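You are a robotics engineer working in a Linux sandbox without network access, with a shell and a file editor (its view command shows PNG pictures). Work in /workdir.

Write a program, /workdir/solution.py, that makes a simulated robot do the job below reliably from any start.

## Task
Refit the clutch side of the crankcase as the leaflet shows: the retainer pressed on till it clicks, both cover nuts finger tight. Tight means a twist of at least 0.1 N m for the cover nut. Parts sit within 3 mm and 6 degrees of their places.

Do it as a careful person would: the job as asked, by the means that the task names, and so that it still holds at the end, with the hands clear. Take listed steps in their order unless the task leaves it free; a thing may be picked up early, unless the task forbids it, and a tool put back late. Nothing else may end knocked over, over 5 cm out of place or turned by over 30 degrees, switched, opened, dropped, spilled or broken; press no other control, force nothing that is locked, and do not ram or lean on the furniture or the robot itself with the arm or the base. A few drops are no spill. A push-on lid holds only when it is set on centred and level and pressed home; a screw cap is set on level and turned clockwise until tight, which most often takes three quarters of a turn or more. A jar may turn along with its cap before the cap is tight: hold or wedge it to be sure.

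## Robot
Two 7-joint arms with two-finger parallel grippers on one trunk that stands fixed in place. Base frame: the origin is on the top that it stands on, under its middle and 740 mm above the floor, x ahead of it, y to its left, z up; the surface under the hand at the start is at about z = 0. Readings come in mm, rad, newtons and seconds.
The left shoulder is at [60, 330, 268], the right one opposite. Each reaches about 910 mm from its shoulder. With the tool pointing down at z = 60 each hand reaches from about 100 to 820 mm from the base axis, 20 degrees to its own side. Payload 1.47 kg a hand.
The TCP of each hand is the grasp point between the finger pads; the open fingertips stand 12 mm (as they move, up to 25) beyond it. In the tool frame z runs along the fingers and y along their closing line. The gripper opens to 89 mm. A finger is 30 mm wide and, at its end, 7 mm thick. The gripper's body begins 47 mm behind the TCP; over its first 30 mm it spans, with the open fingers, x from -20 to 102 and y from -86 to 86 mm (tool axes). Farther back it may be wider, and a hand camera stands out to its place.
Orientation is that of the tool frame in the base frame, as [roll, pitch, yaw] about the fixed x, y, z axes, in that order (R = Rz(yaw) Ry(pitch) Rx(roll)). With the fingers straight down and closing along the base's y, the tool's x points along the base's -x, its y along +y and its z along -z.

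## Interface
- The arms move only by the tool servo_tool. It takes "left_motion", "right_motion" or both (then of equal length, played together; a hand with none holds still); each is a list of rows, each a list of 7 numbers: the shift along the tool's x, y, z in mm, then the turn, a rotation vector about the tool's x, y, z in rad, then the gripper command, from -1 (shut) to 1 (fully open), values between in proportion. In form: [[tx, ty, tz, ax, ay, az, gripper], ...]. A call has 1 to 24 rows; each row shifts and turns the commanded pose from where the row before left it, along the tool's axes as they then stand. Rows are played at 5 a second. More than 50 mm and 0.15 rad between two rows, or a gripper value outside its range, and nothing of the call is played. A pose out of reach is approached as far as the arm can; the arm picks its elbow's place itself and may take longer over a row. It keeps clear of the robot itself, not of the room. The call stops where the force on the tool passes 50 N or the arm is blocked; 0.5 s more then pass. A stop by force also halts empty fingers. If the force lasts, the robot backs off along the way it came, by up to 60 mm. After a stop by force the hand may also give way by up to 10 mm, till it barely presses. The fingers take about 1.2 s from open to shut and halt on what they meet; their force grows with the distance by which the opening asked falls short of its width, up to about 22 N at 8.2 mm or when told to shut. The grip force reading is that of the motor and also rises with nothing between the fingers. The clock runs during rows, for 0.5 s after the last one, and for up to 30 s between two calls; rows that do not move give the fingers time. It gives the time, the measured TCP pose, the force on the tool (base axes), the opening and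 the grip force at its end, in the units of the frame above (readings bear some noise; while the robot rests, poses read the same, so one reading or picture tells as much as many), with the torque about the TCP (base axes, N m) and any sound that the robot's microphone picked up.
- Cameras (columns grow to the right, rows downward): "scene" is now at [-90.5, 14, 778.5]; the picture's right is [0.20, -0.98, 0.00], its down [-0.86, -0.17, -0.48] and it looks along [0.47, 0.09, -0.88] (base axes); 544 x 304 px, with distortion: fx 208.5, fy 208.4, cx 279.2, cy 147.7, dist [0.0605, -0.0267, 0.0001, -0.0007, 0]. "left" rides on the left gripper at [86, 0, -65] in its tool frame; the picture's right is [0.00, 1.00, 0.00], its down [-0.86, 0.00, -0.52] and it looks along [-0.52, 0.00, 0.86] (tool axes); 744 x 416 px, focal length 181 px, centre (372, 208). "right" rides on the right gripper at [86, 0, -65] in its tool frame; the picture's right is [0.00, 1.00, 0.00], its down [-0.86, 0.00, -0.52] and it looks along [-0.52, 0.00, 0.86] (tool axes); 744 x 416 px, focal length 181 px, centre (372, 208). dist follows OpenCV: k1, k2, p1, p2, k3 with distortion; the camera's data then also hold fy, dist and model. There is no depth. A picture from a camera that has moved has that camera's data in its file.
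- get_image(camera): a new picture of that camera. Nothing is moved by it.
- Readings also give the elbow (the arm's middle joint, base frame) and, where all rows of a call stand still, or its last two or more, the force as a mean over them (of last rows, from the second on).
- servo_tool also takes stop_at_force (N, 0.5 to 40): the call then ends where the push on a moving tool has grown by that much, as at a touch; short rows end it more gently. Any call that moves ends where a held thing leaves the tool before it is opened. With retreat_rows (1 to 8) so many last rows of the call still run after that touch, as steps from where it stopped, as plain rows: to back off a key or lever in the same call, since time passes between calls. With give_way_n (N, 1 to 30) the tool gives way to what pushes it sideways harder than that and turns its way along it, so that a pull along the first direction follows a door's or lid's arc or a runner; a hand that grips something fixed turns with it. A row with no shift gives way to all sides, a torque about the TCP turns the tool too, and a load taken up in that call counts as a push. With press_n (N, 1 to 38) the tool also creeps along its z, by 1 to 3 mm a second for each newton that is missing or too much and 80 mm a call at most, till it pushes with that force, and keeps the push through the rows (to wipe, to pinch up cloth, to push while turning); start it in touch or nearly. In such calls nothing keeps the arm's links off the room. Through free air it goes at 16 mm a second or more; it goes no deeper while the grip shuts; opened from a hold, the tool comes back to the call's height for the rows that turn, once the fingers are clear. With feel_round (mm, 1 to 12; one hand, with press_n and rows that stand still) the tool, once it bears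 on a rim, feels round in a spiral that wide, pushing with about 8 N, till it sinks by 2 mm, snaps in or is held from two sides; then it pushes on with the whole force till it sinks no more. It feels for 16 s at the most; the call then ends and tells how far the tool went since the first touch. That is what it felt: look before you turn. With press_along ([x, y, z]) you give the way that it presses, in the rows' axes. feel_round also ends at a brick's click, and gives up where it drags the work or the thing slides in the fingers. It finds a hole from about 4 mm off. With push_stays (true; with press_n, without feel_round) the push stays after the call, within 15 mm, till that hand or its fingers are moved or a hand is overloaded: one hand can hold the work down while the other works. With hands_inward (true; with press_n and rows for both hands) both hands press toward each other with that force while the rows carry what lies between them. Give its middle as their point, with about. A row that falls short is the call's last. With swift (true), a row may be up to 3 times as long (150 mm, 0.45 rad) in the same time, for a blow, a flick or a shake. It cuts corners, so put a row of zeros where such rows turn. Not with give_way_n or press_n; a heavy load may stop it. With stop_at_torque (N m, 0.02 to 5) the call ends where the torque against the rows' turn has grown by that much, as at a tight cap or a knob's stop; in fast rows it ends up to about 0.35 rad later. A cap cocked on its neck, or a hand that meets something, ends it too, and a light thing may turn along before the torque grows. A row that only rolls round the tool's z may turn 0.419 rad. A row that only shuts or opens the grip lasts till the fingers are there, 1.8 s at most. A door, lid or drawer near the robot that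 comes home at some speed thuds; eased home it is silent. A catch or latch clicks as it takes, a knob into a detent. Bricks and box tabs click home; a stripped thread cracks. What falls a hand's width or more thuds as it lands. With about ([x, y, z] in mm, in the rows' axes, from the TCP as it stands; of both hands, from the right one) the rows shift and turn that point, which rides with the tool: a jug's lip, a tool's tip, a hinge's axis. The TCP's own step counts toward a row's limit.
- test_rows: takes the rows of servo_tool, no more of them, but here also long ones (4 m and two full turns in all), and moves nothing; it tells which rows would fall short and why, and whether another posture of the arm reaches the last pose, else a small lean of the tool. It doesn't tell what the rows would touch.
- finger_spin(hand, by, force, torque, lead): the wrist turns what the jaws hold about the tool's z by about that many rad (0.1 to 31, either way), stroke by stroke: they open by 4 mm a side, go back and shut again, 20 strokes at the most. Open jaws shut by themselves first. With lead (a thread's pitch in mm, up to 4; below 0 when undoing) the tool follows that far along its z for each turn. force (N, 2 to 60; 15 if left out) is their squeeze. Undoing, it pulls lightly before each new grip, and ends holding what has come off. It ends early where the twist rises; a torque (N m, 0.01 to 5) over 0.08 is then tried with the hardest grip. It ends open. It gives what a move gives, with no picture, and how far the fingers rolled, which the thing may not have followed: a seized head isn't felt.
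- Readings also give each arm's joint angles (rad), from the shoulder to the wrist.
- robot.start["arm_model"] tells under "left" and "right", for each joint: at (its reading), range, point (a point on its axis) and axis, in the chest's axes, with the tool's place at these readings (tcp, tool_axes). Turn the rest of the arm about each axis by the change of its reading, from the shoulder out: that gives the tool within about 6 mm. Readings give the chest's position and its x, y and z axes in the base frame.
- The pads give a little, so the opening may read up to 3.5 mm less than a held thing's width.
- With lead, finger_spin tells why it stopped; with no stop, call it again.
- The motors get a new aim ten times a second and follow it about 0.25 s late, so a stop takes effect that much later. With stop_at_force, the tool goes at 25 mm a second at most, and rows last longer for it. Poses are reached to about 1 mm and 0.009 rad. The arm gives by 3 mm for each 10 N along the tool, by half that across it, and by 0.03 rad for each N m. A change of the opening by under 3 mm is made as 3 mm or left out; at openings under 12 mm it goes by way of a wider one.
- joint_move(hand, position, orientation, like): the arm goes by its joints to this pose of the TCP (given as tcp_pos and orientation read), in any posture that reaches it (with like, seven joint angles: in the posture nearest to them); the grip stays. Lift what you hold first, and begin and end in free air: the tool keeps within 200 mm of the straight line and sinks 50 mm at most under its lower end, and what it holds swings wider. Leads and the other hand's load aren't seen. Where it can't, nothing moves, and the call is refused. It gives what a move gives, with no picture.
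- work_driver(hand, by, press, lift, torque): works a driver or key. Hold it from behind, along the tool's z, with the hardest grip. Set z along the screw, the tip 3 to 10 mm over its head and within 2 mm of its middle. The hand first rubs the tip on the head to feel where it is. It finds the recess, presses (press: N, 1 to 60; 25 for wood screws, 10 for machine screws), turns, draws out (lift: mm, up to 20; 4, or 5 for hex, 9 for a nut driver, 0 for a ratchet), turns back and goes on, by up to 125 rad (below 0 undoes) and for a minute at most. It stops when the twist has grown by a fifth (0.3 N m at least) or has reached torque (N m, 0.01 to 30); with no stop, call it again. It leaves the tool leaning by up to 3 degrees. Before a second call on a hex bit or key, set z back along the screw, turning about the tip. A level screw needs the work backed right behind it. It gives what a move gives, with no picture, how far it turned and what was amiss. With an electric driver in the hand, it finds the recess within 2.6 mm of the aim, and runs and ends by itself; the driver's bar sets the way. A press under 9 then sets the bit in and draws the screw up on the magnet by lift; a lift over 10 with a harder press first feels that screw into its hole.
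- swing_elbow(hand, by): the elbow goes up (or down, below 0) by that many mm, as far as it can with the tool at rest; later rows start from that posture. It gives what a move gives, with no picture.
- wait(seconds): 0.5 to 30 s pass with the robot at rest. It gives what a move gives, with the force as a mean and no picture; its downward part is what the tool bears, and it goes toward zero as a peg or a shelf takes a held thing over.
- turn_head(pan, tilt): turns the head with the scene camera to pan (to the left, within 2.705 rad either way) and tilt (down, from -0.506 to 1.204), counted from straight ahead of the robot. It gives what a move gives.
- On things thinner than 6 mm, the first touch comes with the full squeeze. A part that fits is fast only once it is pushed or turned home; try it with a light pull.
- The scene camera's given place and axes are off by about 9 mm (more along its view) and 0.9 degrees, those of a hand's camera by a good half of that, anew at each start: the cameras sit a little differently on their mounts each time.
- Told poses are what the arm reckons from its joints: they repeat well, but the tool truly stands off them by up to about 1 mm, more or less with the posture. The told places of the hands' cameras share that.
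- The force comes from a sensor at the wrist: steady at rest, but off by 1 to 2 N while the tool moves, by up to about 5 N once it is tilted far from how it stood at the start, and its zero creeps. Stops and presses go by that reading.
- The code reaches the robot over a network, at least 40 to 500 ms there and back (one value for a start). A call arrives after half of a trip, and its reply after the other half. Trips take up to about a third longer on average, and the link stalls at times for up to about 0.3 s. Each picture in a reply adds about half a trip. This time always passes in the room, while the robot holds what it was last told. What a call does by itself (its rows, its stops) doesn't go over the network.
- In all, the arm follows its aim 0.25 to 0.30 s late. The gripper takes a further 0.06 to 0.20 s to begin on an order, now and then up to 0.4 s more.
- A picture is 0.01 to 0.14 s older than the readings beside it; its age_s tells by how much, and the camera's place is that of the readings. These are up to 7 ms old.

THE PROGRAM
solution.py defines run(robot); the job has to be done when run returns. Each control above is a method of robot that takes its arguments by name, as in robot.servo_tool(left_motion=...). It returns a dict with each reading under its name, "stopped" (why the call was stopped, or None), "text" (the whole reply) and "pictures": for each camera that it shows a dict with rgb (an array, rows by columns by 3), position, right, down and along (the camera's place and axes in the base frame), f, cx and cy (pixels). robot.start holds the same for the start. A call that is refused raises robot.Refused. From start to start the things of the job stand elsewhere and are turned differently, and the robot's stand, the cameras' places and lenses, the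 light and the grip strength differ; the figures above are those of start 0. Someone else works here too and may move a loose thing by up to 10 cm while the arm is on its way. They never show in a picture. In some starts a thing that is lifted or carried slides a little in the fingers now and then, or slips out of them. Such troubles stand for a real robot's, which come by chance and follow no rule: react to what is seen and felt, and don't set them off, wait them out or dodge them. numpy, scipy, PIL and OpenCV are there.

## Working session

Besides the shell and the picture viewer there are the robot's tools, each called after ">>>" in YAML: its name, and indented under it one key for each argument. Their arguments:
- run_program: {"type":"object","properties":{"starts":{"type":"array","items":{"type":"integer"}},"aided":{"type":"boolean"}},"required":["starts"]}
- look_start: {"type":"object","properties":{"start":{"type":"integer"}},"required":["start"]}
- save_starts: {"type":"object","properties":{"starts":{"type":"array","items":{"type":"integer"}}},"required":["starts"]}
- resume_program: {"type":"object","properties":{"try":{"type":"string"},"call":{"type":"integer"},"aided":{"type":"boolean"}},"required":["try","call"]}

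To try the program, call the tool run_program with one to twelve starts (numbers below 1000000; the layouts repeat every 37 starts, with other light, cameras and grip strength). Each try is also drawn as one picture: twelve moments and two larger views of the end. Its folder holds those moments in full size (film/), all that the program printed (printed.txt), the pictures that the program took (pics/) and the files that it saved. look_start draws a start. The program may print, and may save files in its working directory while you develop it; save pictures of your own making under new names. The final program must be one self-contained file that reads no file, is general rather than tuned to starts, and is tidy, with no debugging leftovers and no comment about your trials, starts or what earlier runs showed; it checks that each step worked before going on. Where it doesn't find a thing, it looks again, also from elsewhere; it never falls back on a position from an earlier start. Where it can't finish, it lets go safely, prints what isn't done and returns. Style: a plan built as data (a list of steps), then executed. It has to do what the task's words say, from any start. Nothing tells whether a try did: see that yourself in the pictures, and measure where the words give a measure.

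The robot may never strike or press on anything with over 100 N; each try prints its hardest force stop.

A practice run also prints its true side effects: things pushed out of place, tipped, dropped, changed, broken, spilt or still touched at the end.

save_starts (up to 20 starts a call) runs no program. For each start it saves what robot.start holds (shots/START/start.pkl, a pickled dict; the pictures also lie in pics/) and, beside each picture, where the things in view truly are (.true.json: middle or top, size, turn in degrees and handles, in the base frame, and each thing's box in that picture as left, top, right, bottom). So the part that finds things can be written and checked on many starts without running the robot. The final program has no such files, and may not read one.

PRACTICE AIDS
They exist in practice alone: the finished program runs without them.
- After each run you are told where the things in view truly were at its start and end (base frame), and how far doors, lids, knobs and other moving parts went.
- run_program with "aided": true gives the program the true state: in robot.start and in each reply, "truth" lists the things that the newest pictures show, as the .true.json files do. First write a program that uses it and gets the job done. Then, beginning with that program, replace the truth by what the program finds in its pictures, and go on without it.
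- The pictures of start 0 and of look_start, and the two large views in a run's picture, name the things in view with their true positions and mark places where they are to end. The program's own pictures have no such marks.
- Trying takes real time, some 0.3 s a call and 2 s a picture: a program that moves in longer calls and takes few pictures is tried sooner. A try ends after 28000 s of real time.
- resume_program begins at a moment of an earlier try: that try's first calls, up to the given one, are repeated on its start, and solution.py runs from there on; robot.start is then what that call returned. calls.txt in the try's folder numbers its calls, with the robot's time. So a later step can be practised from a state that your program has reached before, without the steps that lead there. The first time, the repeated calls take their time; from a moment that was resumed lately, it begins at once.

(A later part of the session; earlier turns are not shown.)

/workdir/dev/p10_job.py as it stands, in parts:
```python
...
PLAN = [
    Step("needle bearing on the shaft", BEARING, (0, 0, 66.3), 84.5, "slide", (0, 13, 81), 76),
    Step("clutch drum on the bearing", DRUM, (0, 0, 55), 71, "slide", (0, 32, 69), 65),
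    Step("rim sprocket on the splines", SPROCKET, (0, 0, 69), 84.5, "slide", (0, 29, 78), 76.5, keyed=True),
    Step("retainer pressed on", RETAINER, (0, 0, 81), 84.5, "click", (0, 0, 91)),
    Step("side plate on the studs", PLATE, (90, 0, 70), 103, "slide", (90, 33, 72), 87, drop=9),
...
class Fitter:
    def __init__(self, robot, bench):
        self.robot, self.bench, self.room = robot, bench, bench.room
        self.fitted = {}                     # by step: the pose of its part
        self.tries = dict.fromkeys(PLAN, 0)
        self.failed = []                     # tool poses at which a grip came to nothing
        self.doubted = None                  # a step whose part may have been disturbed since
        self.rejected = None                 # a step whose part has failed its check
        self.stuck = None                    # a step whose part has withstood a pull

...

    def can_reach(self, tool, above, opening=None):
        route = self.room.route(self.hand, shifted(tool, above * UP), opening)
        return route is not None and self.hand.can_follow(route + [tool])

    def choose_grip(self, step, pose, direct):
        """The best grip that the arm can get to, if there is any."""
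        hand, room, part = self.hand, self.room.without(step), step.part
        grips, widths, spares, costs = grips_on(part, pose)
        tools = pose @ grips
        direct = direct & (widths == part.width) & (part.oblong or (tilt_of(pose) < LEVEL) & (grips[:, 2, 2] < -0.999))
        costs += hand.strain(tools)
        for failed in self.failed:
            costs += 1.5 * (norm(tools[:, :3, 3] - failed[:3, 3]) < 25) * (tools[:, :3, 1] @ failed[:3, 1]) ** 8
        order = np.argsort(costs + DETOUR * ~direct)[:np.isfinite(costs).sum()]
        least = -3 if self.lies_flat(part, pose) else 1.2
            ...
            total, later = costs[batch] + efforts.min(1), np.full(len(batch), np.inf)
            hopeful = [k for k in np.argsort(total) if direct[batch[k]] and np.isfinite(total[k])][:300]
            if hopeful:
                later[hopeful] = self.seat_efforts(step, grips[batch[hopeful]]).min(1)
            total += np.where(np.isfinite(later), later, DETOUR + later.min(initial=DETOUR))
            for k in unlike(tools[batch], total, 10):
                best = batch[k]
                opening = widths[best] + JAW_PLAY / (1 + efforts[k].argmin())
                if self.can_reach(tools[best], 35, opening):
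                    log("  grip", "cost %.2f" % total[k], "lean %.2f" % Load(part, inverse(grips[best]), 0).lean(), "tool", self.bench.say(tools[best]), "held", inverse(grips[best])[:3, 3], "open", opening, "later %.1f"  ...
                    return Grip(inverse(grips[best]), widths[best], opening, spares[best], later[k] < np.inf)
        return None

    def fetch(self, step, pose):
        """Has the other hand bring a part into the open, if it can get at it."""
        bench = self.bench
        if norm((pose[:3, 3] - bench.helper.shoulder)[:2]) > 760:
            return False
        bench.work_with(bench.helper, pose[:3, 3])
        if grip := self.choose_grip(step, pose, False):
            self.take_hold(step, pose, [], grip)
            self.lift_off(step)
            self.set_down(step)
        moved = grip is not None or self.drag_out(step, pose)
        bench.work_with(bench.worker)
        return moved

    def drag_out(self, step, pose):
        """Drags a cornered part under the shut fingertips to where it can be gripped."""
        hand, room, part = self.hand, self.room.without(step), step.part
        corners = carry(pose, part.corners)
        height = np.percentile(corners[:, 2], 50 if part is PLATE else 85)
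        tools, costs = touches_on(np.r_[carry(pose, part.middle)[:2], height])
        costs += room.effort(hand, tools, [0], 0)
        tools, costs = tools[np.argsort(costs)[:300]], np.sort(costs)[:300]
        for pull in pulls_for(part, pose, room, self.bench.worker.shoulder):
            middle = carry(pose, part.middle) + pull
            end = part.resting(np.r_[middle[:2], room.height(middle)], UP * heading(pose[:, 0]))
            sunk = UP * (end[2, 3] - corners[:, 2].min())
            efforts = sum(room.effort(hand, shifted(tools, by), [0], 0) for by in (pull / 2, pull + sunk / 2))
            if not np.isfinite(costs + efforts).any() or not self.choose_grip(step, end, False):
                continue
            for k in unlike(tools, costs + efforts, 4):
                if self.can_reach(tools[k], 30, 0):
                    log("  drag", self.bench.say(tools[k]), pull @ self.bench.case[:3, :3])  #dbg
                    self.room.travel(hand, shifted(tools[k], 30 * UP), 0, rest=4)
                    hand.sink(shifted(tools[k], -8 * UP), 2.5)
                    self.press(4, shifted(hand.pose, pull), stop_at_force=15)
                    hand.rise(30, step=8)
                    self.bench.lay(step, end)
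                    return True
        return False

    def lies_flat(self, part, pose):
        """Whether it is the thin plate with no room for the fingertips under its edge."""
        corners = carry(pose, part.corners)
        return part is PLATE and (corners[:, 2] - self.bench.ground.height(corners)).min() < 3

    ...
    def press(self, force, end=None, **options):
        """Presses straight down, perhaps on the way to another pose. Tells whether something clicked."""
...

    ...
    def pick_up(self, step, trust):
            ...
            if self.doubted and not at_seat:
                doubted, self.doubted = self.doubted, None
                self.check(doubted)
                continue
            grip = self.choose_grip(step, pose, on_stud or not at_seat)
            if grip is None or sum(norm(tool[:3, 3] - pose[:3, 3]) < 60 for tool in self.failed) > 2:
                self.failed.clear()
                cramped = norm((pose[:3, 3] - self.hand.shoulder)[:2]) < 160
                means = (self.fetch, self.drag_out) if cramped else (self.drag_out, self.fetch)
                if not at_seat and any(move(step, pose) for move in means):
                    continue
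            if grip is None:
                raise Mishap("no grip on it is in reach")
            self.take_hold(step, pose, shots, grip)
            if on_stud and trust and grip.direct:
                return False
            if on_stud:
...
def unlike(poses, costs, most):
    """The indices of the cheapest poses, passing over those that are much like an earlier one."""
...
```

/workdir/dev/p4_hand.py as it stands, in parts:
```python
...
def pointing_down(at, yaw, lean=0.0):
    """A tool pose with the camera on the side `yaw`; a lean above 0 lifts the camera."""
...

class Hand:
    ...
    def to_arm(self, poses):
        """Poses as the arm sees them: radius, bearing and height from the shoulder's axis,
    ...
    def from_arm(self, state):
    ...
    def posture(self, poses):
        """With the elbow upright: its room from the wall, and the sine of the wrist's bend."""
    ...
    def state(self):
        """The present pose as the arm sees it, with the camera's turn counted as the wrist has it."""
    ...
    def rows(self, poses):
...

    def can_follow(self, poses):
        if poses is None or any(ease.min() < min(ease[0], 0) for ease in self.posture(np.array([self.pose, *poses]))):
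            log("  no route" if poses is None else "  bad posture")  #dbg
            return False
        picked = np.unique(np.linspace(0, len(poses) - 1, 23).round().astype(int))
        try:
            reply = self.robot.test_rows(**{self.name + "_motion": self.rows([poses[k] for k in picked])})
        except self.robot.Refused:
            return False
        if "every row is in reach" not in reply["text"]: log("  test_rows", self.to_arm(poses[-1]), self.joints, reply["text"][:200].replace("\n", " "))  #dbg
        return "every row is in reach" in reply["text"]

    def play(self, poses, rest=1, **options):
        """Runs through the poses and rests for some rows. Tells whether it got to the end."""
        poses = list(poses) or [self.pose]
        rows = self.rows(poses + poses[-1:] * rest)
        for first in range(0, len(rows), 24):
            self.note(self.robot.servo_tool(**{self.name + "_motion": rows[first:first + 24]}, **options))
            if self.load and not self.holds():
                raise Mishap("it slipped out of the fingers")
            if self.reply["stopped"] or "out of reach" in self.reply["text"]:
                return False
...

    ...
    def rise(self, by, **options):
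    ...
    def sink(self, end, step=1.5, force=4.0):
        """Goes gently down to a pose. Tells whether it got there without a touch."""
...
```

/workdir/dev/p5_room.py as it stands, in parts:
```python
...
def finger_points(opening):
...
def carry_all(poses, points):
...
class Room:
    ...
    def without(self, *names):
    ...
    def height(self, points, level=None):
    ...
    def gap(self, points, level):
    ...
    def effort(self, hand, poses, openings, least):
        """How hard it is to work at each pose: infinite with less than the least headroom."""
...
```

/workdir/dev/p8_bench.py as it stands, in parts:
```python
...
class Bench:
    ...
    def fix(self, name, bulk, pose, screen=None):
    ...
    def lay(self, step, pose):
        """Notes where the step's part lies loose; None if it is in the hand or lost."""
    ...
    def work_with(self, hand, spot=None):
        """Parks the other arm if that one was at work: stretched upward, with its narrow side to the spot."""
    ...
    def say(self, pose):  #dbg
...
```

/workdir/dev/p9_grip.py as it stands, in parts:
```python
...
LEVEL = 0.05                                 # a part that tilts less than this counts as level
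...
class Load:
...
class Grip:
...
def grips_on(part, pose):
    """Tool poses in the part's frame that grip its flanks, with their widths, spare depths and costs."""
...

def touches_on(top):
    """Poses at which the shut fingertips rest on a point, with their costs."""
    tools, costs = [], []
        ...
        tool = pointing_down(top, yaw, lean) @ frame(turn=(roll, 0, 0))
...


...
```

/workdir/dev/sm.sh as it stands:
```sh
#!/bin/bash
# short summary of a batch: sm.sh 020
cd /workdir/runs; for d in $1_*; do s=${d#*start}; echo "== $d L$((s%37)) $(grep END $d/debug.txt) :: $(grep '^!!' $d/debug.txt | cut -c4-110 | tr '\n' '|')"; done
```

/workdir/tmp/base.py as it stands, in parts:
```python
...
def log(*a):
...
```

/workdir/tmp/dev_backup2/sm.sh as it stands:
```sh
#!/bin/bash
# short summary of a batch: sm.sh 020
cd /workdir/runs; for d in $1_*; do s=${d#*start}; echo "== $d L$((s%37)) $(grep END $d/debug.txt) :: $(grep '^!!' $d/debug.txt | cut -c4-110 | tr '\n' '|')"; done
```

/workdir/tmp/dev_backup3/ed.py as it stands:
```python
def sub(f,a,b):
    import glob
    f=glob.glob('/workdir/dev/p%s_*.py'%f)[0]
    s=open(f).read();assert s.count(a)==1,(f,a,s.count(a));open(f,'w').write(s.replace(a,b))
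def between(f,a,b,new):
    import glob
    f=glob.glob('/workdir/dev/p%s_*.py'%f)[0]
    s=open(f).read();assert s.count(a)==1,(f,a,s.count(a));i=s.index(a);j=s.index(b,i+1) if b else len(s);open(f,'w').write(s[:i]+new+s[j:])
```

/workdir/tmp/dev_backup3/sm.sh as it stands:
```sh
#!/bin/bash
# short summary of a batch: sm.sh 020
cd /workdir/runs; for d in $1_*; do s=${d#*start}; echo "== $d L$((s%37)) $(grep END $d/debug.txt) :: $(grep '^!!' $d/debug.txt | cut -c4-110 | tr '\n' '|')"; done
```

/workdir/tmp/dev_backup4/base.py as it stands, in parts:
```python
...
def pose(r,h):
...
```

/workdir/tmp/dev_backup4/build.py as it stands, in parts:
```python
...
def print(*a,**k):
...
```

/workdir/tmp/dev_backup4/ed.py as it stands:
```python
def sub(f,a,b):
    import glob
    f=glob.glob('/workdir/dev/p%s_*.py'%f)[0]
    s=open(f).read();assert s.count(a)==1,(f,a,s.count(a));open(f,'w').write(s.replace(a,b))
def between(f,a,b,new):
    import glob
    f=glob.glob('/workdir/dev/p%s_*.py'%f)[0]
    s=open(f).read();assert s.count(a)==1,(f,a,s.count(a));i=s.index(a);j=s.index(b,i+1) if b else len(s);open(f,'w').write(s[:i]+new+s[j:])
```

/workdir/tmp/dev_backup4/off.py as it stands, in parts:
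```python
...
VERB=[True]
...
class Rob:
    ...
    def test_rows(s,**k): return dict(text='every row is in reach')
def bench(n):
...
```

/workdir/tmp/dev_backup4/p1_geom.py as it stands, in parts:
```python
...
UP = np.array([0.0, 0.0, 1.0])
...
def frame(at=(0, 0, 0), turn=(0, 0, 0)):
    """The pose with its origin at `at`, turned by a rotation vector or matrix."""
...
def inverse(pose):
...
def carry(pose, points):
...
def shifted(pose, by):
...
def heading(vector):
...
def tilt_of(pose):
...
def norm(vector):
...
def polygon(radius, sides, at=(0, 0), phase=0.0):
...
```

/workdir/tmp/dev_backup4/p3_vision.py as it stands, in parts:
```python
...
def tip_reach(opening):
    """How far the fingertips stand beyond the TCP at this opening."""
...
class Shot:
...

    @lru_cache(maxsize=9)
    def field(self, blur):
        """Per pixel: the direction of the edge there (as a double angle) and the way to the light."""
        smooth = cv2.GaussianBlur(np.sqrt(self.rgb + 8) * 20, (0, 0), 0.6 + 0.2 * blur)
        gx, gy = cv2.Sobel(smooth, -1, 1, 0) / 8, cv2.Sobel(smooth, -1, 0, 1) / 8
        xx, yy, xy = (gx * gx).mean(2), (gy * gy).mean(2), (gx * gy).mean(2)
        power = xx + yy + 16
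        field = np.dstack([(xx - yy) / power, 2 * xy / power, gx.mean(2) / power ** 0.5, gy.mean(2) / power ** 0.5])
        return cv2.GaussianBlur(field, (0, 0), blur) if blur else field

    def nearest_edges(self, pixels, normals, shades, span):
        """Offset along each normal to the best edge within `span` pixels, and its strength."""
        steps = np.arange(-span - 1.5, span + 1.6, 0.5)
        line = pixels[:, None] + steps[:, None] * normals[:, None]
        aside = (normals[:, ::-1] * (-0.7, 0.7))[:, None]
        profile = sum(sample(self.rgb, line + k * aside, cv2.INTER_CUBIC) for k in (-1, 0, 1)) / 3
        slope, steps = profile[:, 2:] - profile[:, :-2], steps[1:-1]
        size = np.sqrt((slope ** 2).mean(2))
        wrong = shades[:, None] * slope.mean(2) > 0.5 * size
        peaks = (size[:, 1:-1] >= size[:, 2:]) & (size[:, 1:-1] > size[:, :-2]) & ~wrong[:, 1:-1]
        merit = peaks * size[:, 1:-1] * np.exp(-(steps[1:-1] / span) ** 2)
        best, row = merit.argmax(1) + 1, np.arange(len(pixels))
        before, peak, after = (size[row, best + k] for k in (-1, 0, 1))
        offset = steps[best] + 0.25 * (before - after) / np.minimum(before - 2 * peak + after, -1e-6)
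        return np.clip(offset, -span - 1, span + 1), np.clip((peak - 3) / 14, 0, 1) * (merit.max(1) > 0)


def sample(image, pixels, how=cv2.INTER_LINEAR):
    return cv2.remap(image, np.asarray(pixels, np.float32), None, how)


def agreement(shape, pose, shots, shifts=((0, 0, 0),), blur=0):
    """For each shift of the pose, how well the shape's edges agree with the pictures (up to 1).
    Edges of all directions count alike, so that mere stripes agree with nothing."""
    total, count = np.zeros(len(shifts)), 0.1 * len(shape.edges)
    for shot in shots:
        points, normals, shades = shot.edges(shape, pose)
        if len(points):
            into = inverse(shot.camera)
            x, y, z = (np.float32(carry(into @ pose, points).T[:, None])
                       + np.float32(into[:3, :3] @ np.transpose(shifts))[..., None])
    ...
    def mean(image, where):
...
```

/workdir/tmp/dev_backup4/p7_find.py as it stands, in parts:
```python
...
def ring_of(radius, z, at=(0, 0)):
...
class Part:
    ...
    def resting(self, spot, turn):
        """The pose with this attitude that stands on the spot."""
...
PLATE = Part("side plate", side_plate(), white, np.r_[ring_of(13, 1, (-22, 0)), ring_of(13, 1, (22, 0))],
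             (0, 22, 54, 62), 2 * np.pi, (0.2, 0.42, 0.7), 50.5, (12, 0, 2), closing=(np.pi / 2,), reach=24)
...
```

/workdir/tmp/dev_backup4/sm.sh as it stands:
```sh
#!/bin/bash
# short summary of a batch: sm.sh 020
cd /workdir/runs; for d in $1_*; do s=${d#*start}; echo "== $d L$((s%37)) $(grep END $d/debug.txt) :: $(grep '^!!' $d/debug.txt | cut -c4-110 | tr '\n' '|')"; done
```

```bash
cd /workdir; bash dev/sm.sh 032 | cut -c1-200; sed -n '/STEP rim/,/STEP retainer/p' runs/032_start182/debug.txt | grep -v "raise" | cut -c1-170; grep -v "raise\|test_rows\|no route" runs/032_start182/debug.txt | sed -n '/STEP retainer/,$p' | cut -c1-150 | head -50
```

```text
== 032_start182 L34 END 1630 mem 349 cpu 549 :: rim sprocket on the splines: the rim sprocket does not sit right|retainer pressed on: no grip on it is in reach|retainer pressed on: no grip on it is in
== 032_start37 L0 END 1044 mem 335 cpu 116 :: cover on the studs: it slipped out of the fingers|second cover nut tight: it slipped out of the fingers|All is fitted and checked.|
== 032_start49 L12 END 858 mem 295 cpu 92 :: All is fitted and checked.|
== 032_start51 L14 END 816 mem 291 cpu 87 :: All is fitted and checked.|
== 032_start52 L15 END 971 mem 310 cpu 136 :: All is fitted and checked.|
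== 032_start55 L18 END 954 mem 304 cpu 92 :: All is fitted and checked.|
== 032_start56 L19 END 959 mem 301 cpu 93 :: All is fitted and checked.|
== 032_start58 L21 END 886 mem 305 cpu 93 :: All is fitted and checked.|
STEP rim sprocket on the splines 242
  inspect rim sprocket 0.5 0.5 [-266.4  133.6   -0.9] tilt 0.0 yaw 126.5
  inspect rim sprocket 0.57 0.56 [-266.5  133.7   -0.5] tilt 0.0 yaw 126.2
  grip cost 2.01 lean 0.00 tool [-266.5  133.7   26.6] tilt 180.0 yaw 126.2 held [ 0.    0.   27.12] open 49.5 later 0.7
  again [-0.28  0.2   0.  ] 0.53
  shut 35.7 [0.55 0.52 0.09] [ 0.1 -0.4  0.7]
  again [-0.08  0.36  0.  ] 0.38
  held [-0.64 -0.32 27.31]
  hover slid [-0.2   0.08  0.  ] [-0.   -0.   -0.04] 0.36 case [-0.33  0.37  0.  ] 0.68 open 35.1
  lowered [ 0.2 -0.  80.1] tilt 0.3 yaw 60.6 True
  press 8 {'feel_round': 3} [-1.8  2.  79.3] tilt 0.8 yaw 60.5 stopped in row 4 (left hand): it sank and bears again, or is held from two sides; the commanded pose is now
  lowered [-1.7  2.3 79.2] tilt 0.7 yaw 60.5 True
  press 10 {'feel_round': 4} [ 4.4  4.6 76.4] tilt 0.8 yaw 57.5 None ['the left tool went since the first touch: [1.5, -6.4, -2.5]']
  lowered [ 4.5  5.1 76.4] tilt 1.0 yaw 57.6 True
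  check [ 1.3 -1.3 69. ] tilt 0.0 yaw 36.6 0.34 proud 9.4 29.3
!! rim sprocket on the splines: the rim sprocket does not sit right
STEP rim sprocket on the splines 314
  inspect rim sprocket 0.63 0.67 [ 3.4  4.2 76.6] tilt 28.9 yaw 105.6
  inspect rim sprocket 0.57 0.45 [ 3.5  4.2 76.8] tilt 29.3 yaw 105.9
  grip cost 8.40 lean 0.30 tool [ 8.5  7.6 98.9] tilt 167.9 yaw 33.9 held [-1.33  0.   22.92] open 49.5 later inf
  again [-0.03 -0.02  0.03] 0.42
  shut 35.1 [0.54 0.26 0.07] [0.1 0.1 0.7]
  again [-0.43 -0.27  0.12] 0.26
  held [-1.5   0.67 22.56]
  set down [ 52.2 159.5   6.1] tilt 0.7 yaw -140.5 stopped in row 10 (left hand): the force on the tool changed by as much as was asked; the commanded pose now lies on th
  inspect rim sprocket 0.63 0.63 [ 52.7 158.9  -0.5] tilt 0.0 yaw 102.2
  inspect rim sprocket 0.67 0.61 [ 52.5 158.8  -0.2] tilt 0.0 yaw 103.2
  check [-0.9 -1.  55. ] tilt 0.0 yaw 0.8 0.46 proud 0.1 31.9
  inspect rim sprocket 0.51 0.51 [ 52.8 158.6  -0.1] tilt 0.5 yaw 137.3
  inspect rim sprocket 0.53 0.51 [ 52.6 158.6  -0.6] tilt 0.0 yaw 103.6
  grip cost 2.01 lean 0.00 tool [ 52.6 158.6  26.5] tilt 180.0 yaw 73.6 held [ 0.    0.   27.12] open 49.5 later 0.7
  again [0.34 0.51 0.  ] 0.6
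  shut 36.0 [ 0.13 -0.18  0.28] [0.1 0.1 0.4]
  again [0.03 0.42 0.  ] 0.4
  held [-0.52 -0.22 27.28]
  hover slid [-0.19 -0.02 -0.  ] [ 0.   0.  -0.1] 0.6 case [-0.45  0.18  0.  ] 0.7 open 36.0
  lowered [ 0.2  0.4 79.7] tilt 0.4 yaw 121.0 True
  press 8 {'feel_round': 3} [-0.3 -0.4 67.2] tilt 0.7 yaw 120.5 stopped in row 4 (left hand): it sank and bears again, or is held from two sides; the commanded pose is no
  lowered [-0.3 -0.4 67.2] tilt 0.7 yaw 120.5 True
  check [-0.5  0.3 69. ] tilt 0.0 yaw 1.0 0.54 proud -0.6 28.7
STEP retainer pressed on 424
STEP retainer pressed on 424
  inspect retainer 0.49 0.53 [ 16.6 -71.4   8.1] tilt 37.4 yaw 99.4
  inspect retainer 0.51 0.55 [ 15.8 -72.4   3.6] tilt 27.2 yaw 96.1
  grip cost 11.19 lean -0.45 tool [  90.8 -104.4   31. ] tilt 154.2 yaw 6.1 held [12.44  0.   28.44] open 30.0 later inf
!! retainer pressed on: no grip on it is in reach
STEP retainer pressed on 482
  inspect retainer 0.48 0.52 [ 16.  -71.4   7.2] tilt 37.3 yaw 98.3
  inspect retainer 0.56 0.62 [ 15.9 -71.2   7.6] tilt 36.5 yaw 90.6
  grip cost 8.89 lean -0.00 tool [  90.1 -104.    28. ] tilt 180.0 yaw 165.6 held [ 0.  0. 28.] open 30.0 later inf
  grip cost 13.62 lean -0.30 tool [  45.8 -106.2   31.9] tilt 162.8 yaw 15.6 held [11.65 -0.   29.75] open 30.0 later inf
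  grip cost 11.71 lean -0.00 tool [  75.5 -120.4   28. ] tilt 180.0 yaw 75.6 held [-10.  -0.  28.] open 30.0 later inf
  grip cost 11.27 lean -0.45 tool [  91.3 -103.9   31. ] tilt 154.2 yaw 0.6 held [12.44  0.   28.44] open 30.0 later inf
  grip cost 13.24 lean -0.45 tool [  49.2 -105.2   31. ] tilt 154.2 yaw 15.6 held [12.44 -0.   28.44] open 30.0 later inf
  grip cost 11.72 lean -0.45 tool [  74.  -129.5   31. ] tilt 154.2 yaw 30.6 held [12.44 -0.   28.44] open 30.0 later inf
  drag [ 19.2 -85.   40.9] tilt 157.1 yaw 90.5 [ 57.08 -56.05   0.  ]
  press 4 {'stop_at_force': 15} [ 32.9 -97.1  42. ] tilt 158.1 yaw 93.0 stopped in row 9 (left hand): the force on the tool changed by as much as was 
  inspect retainer 0.0 0.0 [  82.1 -137.5    0. ] tilt 0.0 yaw 90.5
  inspect retainer 0.48 0.52 [ 15.9 -72.5   6.7] tilt 30.0 yaw 84.0
  inspect retainer 0.56 0.62 [ 16.3 -72.4   7.9] tilt 30.1 yaw 89.2
  grip cost 8.89 lean -0.00 tool [  91.1 -104.7   28. ] tilt 180.0 yaw 164.2 held [ 0.  0. 28.] open 30.0 later inf
  grip cost 12.60 lean -0.00 tool [  76.7 -121.2   30. ] tilt 180.0 yaw 74.2 held [-10.  -0.  30.] open 30.0 later inf
  grip cost 12.50 lean -0.30 tool [  46.7 -106.9   31.9] tilt 162.8 yaw 14.2 held [11.65 -0.   29.75] open 30.0 later inf
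  grip cost 11.28 lean -0.45 tool [  92.2 -104.7   31. ] tilt 154.2 yaw -0.8 held [12.44  0.   28.44] open 30.0 later inf
  drag [ 22.  -85.   40.8] tilt 157.1 yaw -79.5 [ 74.18 -29.94   0.  ]
  press 4 {'stop_at_force': 15} [  98.3 -114.    29.6] tilt 157.3 yaw -79.7 None []
  inspect retainer 0.0 0.0 [ 91.  -95.7   9. ] tilt 0.0 yaw 90.5
  inspect retainer 0.49 0.53 [ 16.  -73.    6.7] tilt 28.4 yaw 84.7
  inspect retainer 0.57 0.63 [ 16.1 -72.9   7. ] tilt 28.2 yaw 83.2
  grip cost 8.89 lean -0.00 tool [  90.9 -105.    28. ] tilt 180.0 yaw 173.2 held [ 0.  0. 28.] open 30.0 later inf
  grip cost 10.39 lean -0.00 tool [ 58.4 -91.9  28. ] tilt 180.0 yaw 83.2 held [ 0.  0. 28.] open 30.0 later inf
  grip cost 11.87 lean -0.15 tool [  76.8 -128.8   30.7] tilt 171.4 yaw 38.2 held [ 0.84  0.   30.93] open 30.0 later inf
  grip cost 11.13 lean -0.45 tool [  92.1 -104.9   31. ] tilt 154.2 yaw 8.2 held [12.44 -0.   28.44] open 30.0 later inf
  grip cost 15.60 lean 0.75 tool [ 67.7 -95.6  31. ] tilt 137.0 yaw 158.2 held [-13.82  -0.    29.5 ] open 23.0 later inf
  grip cost 11.74 lean -0.45 tool [  74.9 -130.7   31. ] tilt 154.2 yaw 23.2 held [12.44 -0.   28.44] open 30.0 later inf
  grip cost 17.47 lean -0.45 tool [  55.7 -105.6   31.4] tilt 154.2 yaw 8.2 held [ 7.44 -0.   31.3 ] open 39.0 later inf
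!! retainer pressed on: no grip on it is in reach
  unwound [ 0.13 -0.17  0.    1.55 -0.    1.76  0.  ]
STEP retainer pressed on 803
  inspect retainer 0.44 0.48 [ 17.  -73.5   9.3] tilt 32.0 yaw 101.9
  inspect retainer 0.52 0.58 [ 16.3 -74.1   2.7] tilt 21.5 yaw 99.6
  grip cost 9.73 lean -0.00 tool [  90.1 -105.8   28. ] tilt 180.0 yaw 24.6 held [ 0.  0. 28.] open 30.0 later inf
  grip cost 11.42 lean -0.45 tool [  91.2 -105.9   31. ] tilt 154.2 yaw -5.4 held [12.44  0.   28.44] open 30.0 later inf
  grip cost 17.47 lean -0.45 tool [  54.8 -106.2   31.4] tilt 154.2 yaw 9.6 held [ 7.44 -0.   31.3 ] open 39.0 later inf
  grip cost 18.57 lean -0.30 tool [ 55.6 -93.   32.8] tilt 162.8 yaw 9.6 held [11.65 -0.   30.75] open 23.0 later inf
  grip cost 11.76 lean -0.60 tool [  78.4 -131.    31.4] tilt 145.6 yaw 9.6 held [13.16 -0.   29.02] open 30.0 later inf
!! retainer pressed on: no grip on it is in reach
  unwound [ 0.16 -0.16 -0.02  1.54 -0.    1.77  0.01]
STEP retainer pressed on 887
  inspect retainer 0.49 0.53 [ 16.  -73.    6.8] tilt 30.0 yaw 82.9
  inspect retainer 0.57 0.63 [ 16.  -72.8   6.8] tilt 30.1 yaw 80.3
```

```bash
cd /workdir; grep "test_rows" runs/032_start182/debug.txt | grep "right hand" | sed 's/ \[[^]]*\] \(left\|right\) hand would fall short: row/ \1/; s/the arm would meet//' | cut -c1-170 | awk 'NR<14'
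```

```text
  test_rows [585.87   1.4   29.48   2.01  -0.06   0.14] right 22, 23 (row 22:  the robot's body; short by 37.0 mm and 0.0 rad; no clear posture reaches the last pose from
  test_rows [589.96   1.41  28.    -1.93   0.    -0.  ] right 19, 20, 21, 22, 23 (row 19:  the other arm; short by 21.0 mm and 0.0 rad; no clear posture reaches the last 
  test_rows [585.94   1.4   30.47   2.01  -0.06   0.14] right 22, 23 (row 22:  the robot's body; short by 35.0 mm and 0.0 rad; no clear posture reaches the last pose from
  test_rows [589.96   1.41  29.    -1.93   0.    -0.  ] right 19, 20, 21, 22, 23 (row 19:  the other arm; short by 21.0 mm and 0.0 rad; no clear posture reaches the last 
  test_rows [589.96   1.41  30.    -1.93   0.    -0.  ] right 19, 20, 21, 22, 23 (row 19:  the other arm; short by 21.0 mm and 0.0 rad; no clear posture reaches the last 
  test_rows [583.86   1.41  31.22   2.    -0.06   0.14] right 18, 19, 20, 21, 22, 23 (row 18:  the other arm; short by 6.0 mm and 0.017 rad; no clear posture reaches the 
  test_rows [589.96   1.41  26.85  -1.93   0.    -0.  ] right 19, 20, 21, 22, 23 (row 19:  the other arm; short by 22.0 mm and 0.0 rad; no clear posture reaches the last 
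  test_rows [584.38   1.4   31.     2.     0.    -0.  ] right 18, 19, 20, 21, 22, 23 (row 18:  the other arm; short by 13.0 mm and 0.035 rad; no clear posture reaches the
  test_rows [586.     1.4   31.46   2.01  -0.06   0.14] right 22, 23 (row 22:  the robot's body; short by 34.0 mm and 0.0 rad; no clear posture reaches the last pose from
  test_rows [589.96   1.41  31.    -1.93   0.    -0.  ] right 19, 20, 21, 22, 23 (row 19:  the other arm; short by 21.0 mm and 0.0 rad; no clear posture reaches the last 
  test_rows [585.23   1.4   29.82   2.    -0.13   0.27] right 22, 23 (row 22:  the robot's body; short by 34.0 mm and 0.0 rad; no clear posture reaches the last pose from
  test_rows [583.73   1.41  29.1    2.    -0.06   0.14] right 18, 19, 20, 21, 22, 23 (row 18:  the other arm; short by 6.0 mm and 0.017 rad; no clear posture reaches the 
  test_rows [584.38   1.4   32.     2.     0.    -0.  ] right 18, 19, 20, 21, 22, 23 (row 18:  the other arm; short by 13.0 mm and 0.035 rad; no clear posture reaches the
```

```bash
cd /workdir/dev; export OMP_NUM_THREADS=1; sed -n 1,58p p1_geom.py; python - <<'EOF'
from ed import *
between(9,'def touches_on(top):',None,'''@lru_cache
def touches():
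    """Poses at which the shut fingertips rest on the origin, with their costs."""
    tools, costs = [], []
    for yaw, lean, roll in product(np.arange(36) * np.pi / 18, np.arange(-3, 7) * 0.2, np.arange(-2, 3) * 0.2):
        tool = pointing_down((0, 0, 0), yaw, lean) @ frame(turn=(roll, 0, 0))
        for x in [-15 * np.sign(lean)] if lean else (0, -11, 11):
            tools.append(shifted(tool, -tool[:3, :3] @ (x, -7 * np.sign(roll and tool[2, 1]), tip_reach(0))))
            costs.append(abs(x) / 15 + abs(lean) + 3 * abs(roll))
    return np.array(tools), np.array(costs)


def shoves_for(part, pose, room, shoulder):
    """Level shifts along which the part can slide, those that end most in the open first."""
    shifts = np.array([(*shift, 0) for length in (25, 45, 80, 120) for shift in polygon(length, 16)])
    way = carry(pose, part.corners) + np.linspace(0.2, 1, 12)[:, None, None, None] * shifts[:, None]
    climb = np.maximum(room.height(way) - way[..., 2] - 2, 0).mean((0, 2))
    ends = carry(pose, part.middle) + shifts[:, None] + ring_of(part.size[1] / 2 + 12, 0)
    walled = np.minimum(room.height(ends, 3), 50).mean(1)
    cramped = np.maximum(170 - norm((ends.mean(1) - shoulder)[:, :2]), 0)
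    costs = walled / 10 + norm(shifts) / 100 + 4 * climb + cramped / 15
    return np.array([shifts[k] for k in np.argsort(costs) if climb[k] < 0.7 and cramped[k] < 60][:20])


def drags(part, pose, shift, room):
    """Strokes that take the part along under the fingertips: tool poses by stage, and costs."""
    middle, heights = carry(pose, part.middle), carry(pose, part.corners)[:, 2]
    tools, costs = touches()
    tools = shifted(tools, np.r_[middle[:2], np.percentile(heights, 50 if part is PLATE else 85)])
    sunk = UP * (room.height(middle + shift) - heights.min())
    return [tools, shifted(tools, shift / 2), shifted(tools, shift + sunk / 2)], costs


def pushes(part, pose, shift, room):
    """Strokes that push the part from behind, with the fingertips on the ground; likewise."""
    middle, corners, way = carry(pose, part.middle), carry(pose, part.corners), shift / norm(shift)
    tools, costs = touches()
    tips = carry_all(tools, finger_points(0))
    lead = np.where(tips[..., 2] < np.ptp(corners[:, 2]), tips @ way, 0).max(1)
    back = lead + ((middle - corners) @ way).max() + 3
    stages = []
    for done in np.linspace(0, 1, 6):
        spots = (middle + done * shift - back[:, None] * way) * (1, 1, 0)
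        spots[:, 2] = 1 - room.gap(tips + spots[:, None], 0)
        stages.append(shifted(tools, spots))
    heights = np.array([(stage - tools)[:, 2, 3] for stage in stages])
    bites = (heights[0] < corners[:, 2].max() - min(4, part.size[2] / 4)) & (heights[0] > corners[:, 2].min() - 8)
    return stages, np.where(bites & (np.diff(heights, axis=0) < 0.5).all(0), costs + lead / 15, np.inf)
''')
between(10,'    def drag_out(self, step, pose):','    def lies_flat','''    def shove(self, step, pose):
        """Slides a cornered part with the shut fingertips to where there is room to grip it."""
        hand, room, part = self.hand, self.room.without(step), step.part
        push_first = (tilt_of(pose) > LEVEL) != self.shoved.count(step) % 2
        shifts = shoves_for(part, pose, room, self.bench.worker.shoulder)
        for strokes, shift in product((pushes, drags) if push_first else (drags, pushes), shifts):
            stages, costs = strokes(part, pose, shift, room)
            costs = costs.copy()
            for stage in stages:
                open_yet = np.isfinite(costs)
                costs[open_yet] += room.effort(hand, stage[open_yet], [0], 0) * 3 / len(stages)
            middle = carry(pose, part.middle) + shift
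            end = part.resting(np.r_[middle[:2], room.height(middle)], UP * heading(pose[:, 0]))
            log("  shove?", strokes.__name__, shift @ self.bench.case[:3, :3], np.isfinite(costs).sum())  #dbg
            if not np.isfinite(costs).any() or not next(self.grips(step, end, False), None):
                continue
            for k in unlike(stages[0], costs, 6):
                if self.can_reach(stages[0][k], 30, 0, then=[stages[-1][k]]):
                    log("  shove", strokes.__name__, self.bench.say(stages[0][k]), shift @ self.bench.case[:3, :3])  #dbg
                    self.room.travel(hand, shifted(stages[0][k], 30 * UP), 0, rest=4)
                    hand.sink(shifted(stages[0][k], -8 * UP), 2.5)
                    self.press(4, shifted(hand.pose, shift), stop_at_force=15)
                    hand.rise(30, step=8)
                    self.shoved.append(step)
                    self.bench.lay(step, end)
                    return True
        return False

''')
sub(10,'''        self.doubted = None                  # a step''','''        self.shoved = []                     # a step for each time that its part was shoved
        self.doubted = None                  # a step''')
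sub(10,'self.drag_out(step, pose)\n        bench.work_with','self.shove(step, pose)\n        bench.work_with')
sub(10,'(self.fetch, self.drag_out) if cramped else (self.drag_out, self.fetch)','(self.fetch, self.shove) if cramped else (self.shove, self.fetch)')
sub(10,'''    def can_reach(self, tool, above, opening=None):
        route = self.room.route(self.hand, shifted(tool, above * UP), opening)
        return route is not None and self.hand.can_follow(route + [tool])
''','''    def can_reach(self, tool, above, opening=None, then=()):
        route = self.room.route(self.hand, shifted(tool, above * UP), opening)
        return route is not None and self.hand.can_follow(route, tool, *then)
''')
sub(10,'''    def choose_grip(self, step, pose, direct):
        """The best grip that the arm can get to, if there is any."""
''','''    def grips(self, step, pose, direct):
        """The grips that keep clear of everything, the best first."""
''')
between(10,'                if self.can_reach(tools[best], 35, opening):','    def fetch','''                log("  grip?", "cost %.2f" % total[k], "lean %.2f" % Load(part, inverse(grips[best]), 0).lean(), "tool", self.bench.say(tools[best]), "held", inverse(grips[best])[:3, 3], "open", opening, "later %.1f" % later[k])  #dbg
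                yield Grip(inverse(grips[best]), widths[best], opening, spares[best], later[k] < np.inf)

    def choose_grip(self, step, pose, direct):
        """The best grip that the arm can get to, if there is any."""
        grips = self.grips(step, pose, direct)
        return next((grip for grip in grips if self.can_reach(pose @ inverse(grip.held), 35, grip.opening)), None)

''')
between(4,'    def can_follow(self, poses):','    def play','''    def can_follow(self, route, *then):
        """Whether the arm can follow a route, and go on from its end to some more poses."""
        if route is None or any(ease.min() < min(ease[0], 0) for ease in self.posture(np.array([self.pose, *route, *then]))):
            log("  no route" if route is None else "  bad posture")  #dbg
            return False
        picked = np.unique(np.linspace(0, len(route) - 1, 22).round().astype(int))
        try:
            reply = self.robot.test_rows(**{self.name + "_motion": self.rows([*(route[k] for k in picked), *then])})
        except self.robot.Refused:
            return False
        if "every row is in reach" not in reply["text"]: log("  test_rows", self.to_arm([route[-1], *then][-1]), self.joints, reply["text"][:200].replace("\\n", " "))  #dbg
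        return "every row is in reach" in reply["text"]

''')
EOF
cat > t_h.py <<'EOF'
from off import *
np.set_printoptions(precision=2,suppress=True,linewidth=200)
class Stop(Exception): pass
for L,k in ((34,3),(34,7),(27,6)):
  for who in (0,1):
    b,f,m=bench(L);step=PLAN[k];pose=b.loose[step]
    if tilt_of(pose)<LEVEL: pose=frame(pose[:3,3],UP*heading(pose[:,0]))
    for st in PLAN[:k]: b.lay(st,None);b.fix(st,st.part.shape,b.case@frame(st.seat),st.part.shape)
    def travel(*a,**k):
        print('   travel',a[0].name,a[0].to_arm(a[1]))
        if a[1][2,3]<400: raise Stop
    b.room.travel=travel
    h=b.helper;h.pose=h.from_arm([230,h.first_bearing,620,h.state()[3],0,0])
    print(L,step.name,pose[:3,3],norm((pose[:3,3]-b.worker.shoulder)[:2]));t=time.time()
    try: print((f.fetch if who else f.shove)(step,pose))
    except Stop: pass
    print(time.time()-t)
EOF
python t_h.py | cut -c1-150
```

```text
from dataclasses import dataclass
from functools import lru_cache
from itertools import product
from typing import Callable

import cv2
import numpy as np
from scipy import ndimage, optimize
from scipy.spatial.transform import Rotation

UP = np.array([0.0, 0.0, 1.0])


# ---------------------------------------------------------------- poses (4 x 4, mm)

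def frame(at=(0, 0, 0), turn=(0, 0, 0)):
    """The pose with its origin at `at`, turned by a rotation vector or matrix."""
    pose = np.eye(4)
    turn = np.asarray(turn, float)
    pose[:3, :3] = turn if turn.ndim == 2 else cv2.Rodrigues(turn)[0]
    pose[:3, 3] = at
    return pose


def inverse(pose):
    return frame(-pose[:3, :3].T @ pose[:3, 3], pose[:3, :3].T)


def carry(pose, points):
    return np.asarray(points, float) @ pose[:3, :3].T + pose[:3, 3]


def nudged(pose, step):
    """The pose shifted by step[:3] and turned about its origin by step[3:], in the outer axes."""
    return frame(pose[:3, 3] + step[:3], frame(turn=step[3:6])[:3, :3] @ pose[:3, :3])


def shifted(pose, by):
    pose = pose.copy()
    pose[..., :3, 3] += by
    return pose


def rotvec(matrix):
    return Rotation.from_matrix(matrix[:3, :3]).as_rotvec()


def heading(vector):
    return float(np.arctan2(vector[1], vector[0]))


def tilt_of(pose):
    return float(np.arccos(np.clip(pose[2, 2], -1, 1)))


def wrap(angle, period=2 * np.pi):
    return (angle + period / 2) % period - period / 2

34 retainer pressed on [182.59 289.59   6.85] 129.20063644681673
  shove? pushes [110.74 -46.22   0.  ] 0
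  shove? pushes [ 73.83 -30.81   0.  ] 0
  shove? pushes [80.   -0.21  0.  ] 0
  shove? pushes [120.    -0.32   0.  ] 0
  shove? pushes [-120.      0.32    0.  ] 0
  shove? pushes [ 84.63 -85.08   0.  ] 0
  shove? pushes [ 41.53 -17.33   0.  ] 0
  shove? pushes [ 31.73 -31.9    0.  ] 0
  shove? pushes [ 56.42 -56.72   0.  ] 0
  shove? pushes [45.   -0.12  0.  ] 0
  shove? pushes [25.   -0.07  0.  ] 0
  shove? pushes [23.07 -9.63  0.  ] 0
  shove? pushes [ 17.63 -17.72   0.  ] 0
  shove? pushes [-80.     0.21   0.  ] 0
  shove? pushes [-25.     0.07   0.  ] 6
  shove? pushes [-45.     0.12   0.  ] 0
  shove? pushes [-23.12  -9.51   0.  ] 0
  shove? drags [110.74 -46.22   0.  ] 1
  grip? cost 10.78 lean -0.45 tool [ 127. -120.   31.] tilt 154.2 yaw 21.1 held [12.44 -0.   28.44] open 30.0 later inf
  shove drags [ 21.9 -83.5  40.1] tilt 157.1 yaw -70.2 [110.74 -46.22   0.  ]
   travel left [120.28  -0.4   70.13  -2.39  -0.27   0.29]
3.0338284969329834
34 retainer pressed on [182.59 289.59   6.85] 129.20063644681673
   travel left [230.    -0.32 620.     0.     0.     0.  ]
  shove? pushes [110.74 -46.22   0.  ] 0
  shove? pushes [ 73.83 -30.81   0.  ] 0
  shove? pushes [80.   -0.21  0.  ] 3
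  shove? pushes [120.    -0.32   0.  ] 0
  shove? pushes [-120.      0.32    0.  ] 2
  grip? cost 10.68 lean 0.15 tool [-101.5  -72.7   28.7] tilt 171.4 yaw -158.9 held [-0.84  0.   28.93] open 30.0 later inf
  shove pushes [ 50.3 -74.3  43. ] tilt 168.5 yaw 179.8 [-120.      0.32    0.  ]
   travel right [596.59   1.37  72.98   0.2    0.2    0.04]
2.7981677055358887
34 second cover nut tight [208.58 156.61   8.  ] 228.48684060079552
  shove? drags [-17.33 -41.53   0.  ] 12
  grip? cost 12.73 lean 0.15 tool [130.1 -93.8  30.2] tilt 171.4 yaw -97.8 held [-10.99  -0.    28.89] open 27.0 later inf
  shove drags [152.1 -56.3  34.8] tilt 168.5 yaw -60.2 [-17.33 -41.53   0.  ]
   travel left [224.79  -0.91  64.84  -1.71  -0.2    0.03]
0.2981746196746826
34 second cover nut tight [208.58 156.61   8.  ] 228.48684060079552
   travel left [230.    -0.86 620.     0.     0.     0.  ]
  shove? drags [-17.33 -41.53   0.  ] 7
  grip? cost 10.18 lean -0.00 tool [129.6 -97.2  28. ] tilt 180.0 yaw -97.8 held [-10.     0.    27.96] open 27.0 later inf
  shove drags [148.2 -56.9  34.8] tilt 168.5 yaw -80.2 [-17.33 -41.53   0.  ]
   travel right [505.57   1.3   64.84   2.02   0.18   0.09]
0.7395694255828857
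27 first cover nut tight [339.65 351.04   7.94] 280.60315003842527
  shove? drags [  0.21 -45.     0.  ] 7
  grip? cost 8.97 lean -0.00 tool [ 116.7 -106.4   28. ] tilt 180.0 yaw 173.8 held [ 0.    0.   27.96] open 27.0 later inf
  shove drags [115.  -74.9  35.6] tilt 122.0 yaw 75.3 [  0.21 -45.     0.  ]
   travel left [273.24   0.12  65.61  -1.27   0.17  -1.  ]
0.29053711891174316
27 first cover nut tight [339.65 351.04   7.94] 280.60315003842527
   travel left [230.     0.08 620.     0.     0.    -0.  ]
  shove? drags [  0.21 -45.     0.  ] 0
  shove? drags [-17.03 -41.65   0.  ] 0
  shove? drags [ 17.41 -41.49   0.  ] 0
  shove? drags [-30.27 -74.05   0.  ] 0
  shove? drags [  0.37 -80.     0.  ] 0
  shove? drags [-56.31 -56.83   0.  ] 0
  shove? drags [ 17.76 -17.6    0.  ] 0
  shove? drags [  9.67 -23.05   0.  ] 0
  shove? drags [ 31.97 -31.67   0.  ] 0
  shove? drags [ -45.41 -111.08    0.  ] 0
  shove? drags [-84.46 -85.24   0.  ] 0
  shove? drags [   0.55 -120.      0.  ] 0
  shove? drags [ 30.95 -73.77   0.  ] 0
  shove? drags [  0.12 -25.     0.  ] 0
  shove? drags [110.65  46.43   0.  ] 0
  shove? drags [-31.67 -31.97   0.  ] 0
  shove? drags [ 41.65 -17.03   0.  ] 0
  shove? drags [ -9.46 -23.14   0.  ] 0
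  shove? drags [73.77 30.95  0.  ] 0
  shove? drags [  46.43 -110.65    0.  ] 0
  shove? pushes [  0.21 -45.     0.  ] 0
  shove? pushes [-17.03 -41.65   0.  ] 0
  shove? pushes [ 17.41 -41.49   0.  ] 0
  shove? pushes [-30.27 -74.05   0.  ] 0
  shove? pushes [  0.37 -80.     0.  ] 0
  shove? pushes [-56.31 -56.83   0.  ] 0
  shove? pushes [ 17.76 -17.6    0.  ] 0
  shove? pushes [  9.67 -23.05   0.  ] 0
  shove? pushes [ 31.97 -31.67   0.  ] 0
  shove? pushes [ -45.41 -111.08    0.  ] 0
  shove? pushes [-84.46 -85.24   0.  ] 0
  shove? pushes [   0.55 -120.      0.  ] 0
  shove? pushes [ 30.95 -73.77   0.  ] 0
  shove? pushes [  0.12 -25.     0.  ] 0
  shove? pushes [110.65  46.43   0.  ] 0
  shove? pushes [-31.67 -31.97   0.  ] 0
  shove? pushes [ 41.65 -17.03   0.  ] 0
  shove? pushes [ -9.46 -23.14   0.  ] 0
  shove? pushes [73.77 30.95  0.  ] 0
  shove? pushes [  46.43 -110.65    0.  ] 0
   travel right [230.     0.87 620.     0.     0.    -0.  ]
False
2.2776379585266113
```

```bash
cd /workdir/dev; export OMP_NUM_THREADS=1; cat > t_h3.py <<'EOF'
from off import *
np.set_printoptions(precision=2,suppress=True,linewidth=200)
VERB[0]=False
for L,k in ((34,3),(34,7),(27,6),(7,6),(7,7),(32,6),(32,7)):
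  for done in (0,k):
   for who in (0,1):
    b,f,m=bench(L);step=PLAN[k]
    if step not in b.loose: continue
    pose=b.loose[step]
    if tilt_of(pose)<LEVEL: pose=frame(pose[:3,3],UP*heading(pose[:,0]))
    for st in PLAN[:done]: b.lay(st,None);b.fix(st,st.part.shape,b.case@frame(st.seat),st.part.shape)
    b.room.travel=lambda *a,**k:None
    if who: b.work_with(b.helper,pose[:3,3])
    h=b.hand
    grips,widths,spares,costs=grips_on(step.part,pose);tools=pose@grips;r=b.room.without(step)
    e=np.full(len(tools),np.inf)
    for w in np.unique(widths): e[widths==w]=r.effort(h,tools[widths==w],[w+2,w+7],1.2)
    ok=np.isfinite(e);print(L,step.name[:10],'done',done,h.name,ok.sum(),len(ok),[ (h.to_arm(tools[i]).round(2).tolist(),widths[i]) for i in unlike(tools,e+costs,3)])
EOF
python t_h3.py | cut -c1-250
```

```text
34 retainer p done 0 left 0 4170 []
34 retainer p done 0 right 0 4170 []
34 retainer p done 3 left 0 4170 []
34 retainer p done 3 right 0 4170 []
34 second cov done 0 left 0 4590 []
34 second cov done 0 right 0 4590 []
34 second cov done 7 left 0 4590 []
34 second cov done 7 right 0 4590 []
27 first cove done 0 left 0 4590 []
27 first cove done 0 right 0 4590 []
27 first cove done 6 left 0 4590 []
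27 first cove done 6 right 0 4590 []
7 first cove done 0 left 753 4590 [([411.6, -0.4, 27.91, -0.04, 0.0, 0.0], np.float64(13.0)), ([411.6, -0.4, 27.91, 1.01, 0.0, 0.0], np.float64(13.0)), ([411.6, -0.4, 27.91, -1.09, 0.0, 0.0], np.float64(13.0))]
7 first cove done 0 right 734 4590 [([627.92, 0.92, 27.91, -0.31, 0.0, -0.0], np.float64(13.0)), ([627.92, 0.92, 27.91, 0.74, 0.0, -0.0], np.float64(13.0)), ([627.92, 0.92, 27.91, -1.36, 0.0, -0.0], np.float64(13.0))]
7 first cove done 6 left 745 4590 [([411.6, -0.4, 27.91, -0.04, 0.0, 0.0], np.float64(13.0)), ([411.6, -0.4, 27.91, 1.01, 0.0, 0.0], np.float64(13.0)), ([411.6, -0.4, 27.91, -1.09, 0.0, 0.0], np.float64(13.0))]
7 first cove done 6 right 729 4590 [([627.92, 0.92, 27.91, -0.31, 0.0, -0.0], np.float64(13.0)), ([627.92, 0.92, 27.91, 0.74, 0.0, -0.0], np.float64(13.0)), ([627.92, 0.92, 27.91, -1.36, 0.0, -0.0], np.float64(13.0))]
7 second cov done 0 left 729 4590 [([220.73, 0.14, 28.06, 0.55, 0.0, -0.0], np.float64(13.0)), ([220.73, 0.14, 28.06, -1.55, 0.0, -0.0], np.float64(13.0)), ([220.73, 0.14, 28.06, 1.6, 0.0, -0.0], np.float64(13.0))]
7 second cov done 0 right 296 4590 [([722.06, 1.26, 28.81, 0.48, 0.13, 0.07], np.float64(13.0)), ([722.23, 1.27, 28.81, -0.58, 0.13, -0.08], np.float64(13.0)), ([722.06, 1.26, 28.81, -2.67, 0.13, 0.07], np.float64(13.0))]
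7 second cov done 7 left 695 4590 [([220.73, 0.14, 28.06, 0.55, 0.0, -0.0], np.float64(13.0)), ([220.73, 0.14, 28.06, -1.55, 0.0, -0.0], np.float64(13.0)), ([220.73, 0.14, 28.06, 1.6, 0.0, -0.0], np.float64(13.0))]
7 second cov done 7 right 296 4590 [([722.06, 1.26, 28.81, 0.48, 0.13, 0.07], np.float64(13.0)), ([722.23, 1.27, 28.81, -0.58, 0.13, -0.08], np.float64(13.0)), ([722.06, 1.26, 28.81, -2.67, 0.13, 0.07], np.float64(13.0))]
32 first cove done 0 left 576 4590 [([205.95, -0.69, 29.16, -0.22, -0.15, 0.03], np.float64(13.0)), ([202.55, -0.69, 27.43, 0.82, 0.0, 0.0], np.float64(13.0)), ([202.55, -0.69, 27.43, -1.27, 0.0, 0.0], np.float64(13.0))]
32 first cove done 0 right 674 4590 [([553.76, 1.28, 27.43, -0.1, 0.0, -0.0], np.float64(13.0)), ([553.76, 1.28, 27.43, 0.94, 0.0, -0.0], np.float64(13.0)), ([553.76, 1.28, 27.43, -1.15, 0.0, -0.0], np.float64(13.0))]
32 first cove done 6 left 577 4590 [([205.95, -0.69, 29.16, -0.22, -0.15, 0.03], np.float64(13.0)), ([202.55, -0.69, 27.43, 0.82, 0.0, 0.0], np.float64(13.0)), ([202.55, -0.69, 27.43, -1.27, 0.0, 0.0], np.float64(13.0))]
32 first cove done 6 right 675 4590 [([553.76, 1.28, 27.43, -0.1, 0.0, -0.0], np.float64(13.0)), ([553.76, 1.28, 27.43, 0.94, 0.0, -0.0], np.float64(13.0)), ([553.76, 1.28, 27.43, -1.15, 0.0, -0.0], np.float64(13.0))]
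32 second cov done 0 left 624 4590 [([255.06, -0.61, 26.91, -0.06, 0.0, 0.0], np.float64(13.0)), ([255.06, -0.61, 26.91, 0.99, 0.0, 0.0], np.float64(13.0)), ([255.06, -0.61, 26.91, -1.1, 0.0, 0.0], np.float64(13.0))]
32 second cov done 0 right 613 4590 [([555.05, 1.18, 26.91, 0.25, 0.0, -0.0], np.float64(13.0)), ([555.05, 1.18, 26.91, -0.8, 0.0, -0.0], np.float64(13.0)), ([555.05, 1.18, 26.91, 1.29, 0.0, -0.0], np.float64(13.0))]
32 second cov done 7 left 639 4590 [([255.06, -0.61, 26.91, -0.06, 0.0, 0.0], np.float64(13.0)), ([255.06, -0.61, 26.91, 0.99, 0.0, 0.0], np.float64(13.0)), ([255.06, -0.61, 26.91, -1.1, 0.0, 0.0], np.float64(13.0))]
32 second cov done 7 right 628 4590 [([555.05, 1.18, 26.91, 0.25, 0.0, -0.0], np.float64(13.0)), ([555.05, 1.18, 26.91, -0.8, 0.0, -0.0], np.float64(13.0)), ([555.05, 1.18, 26.91, 1.29, 0.0, -0.0], np.float64(13.0))]
```

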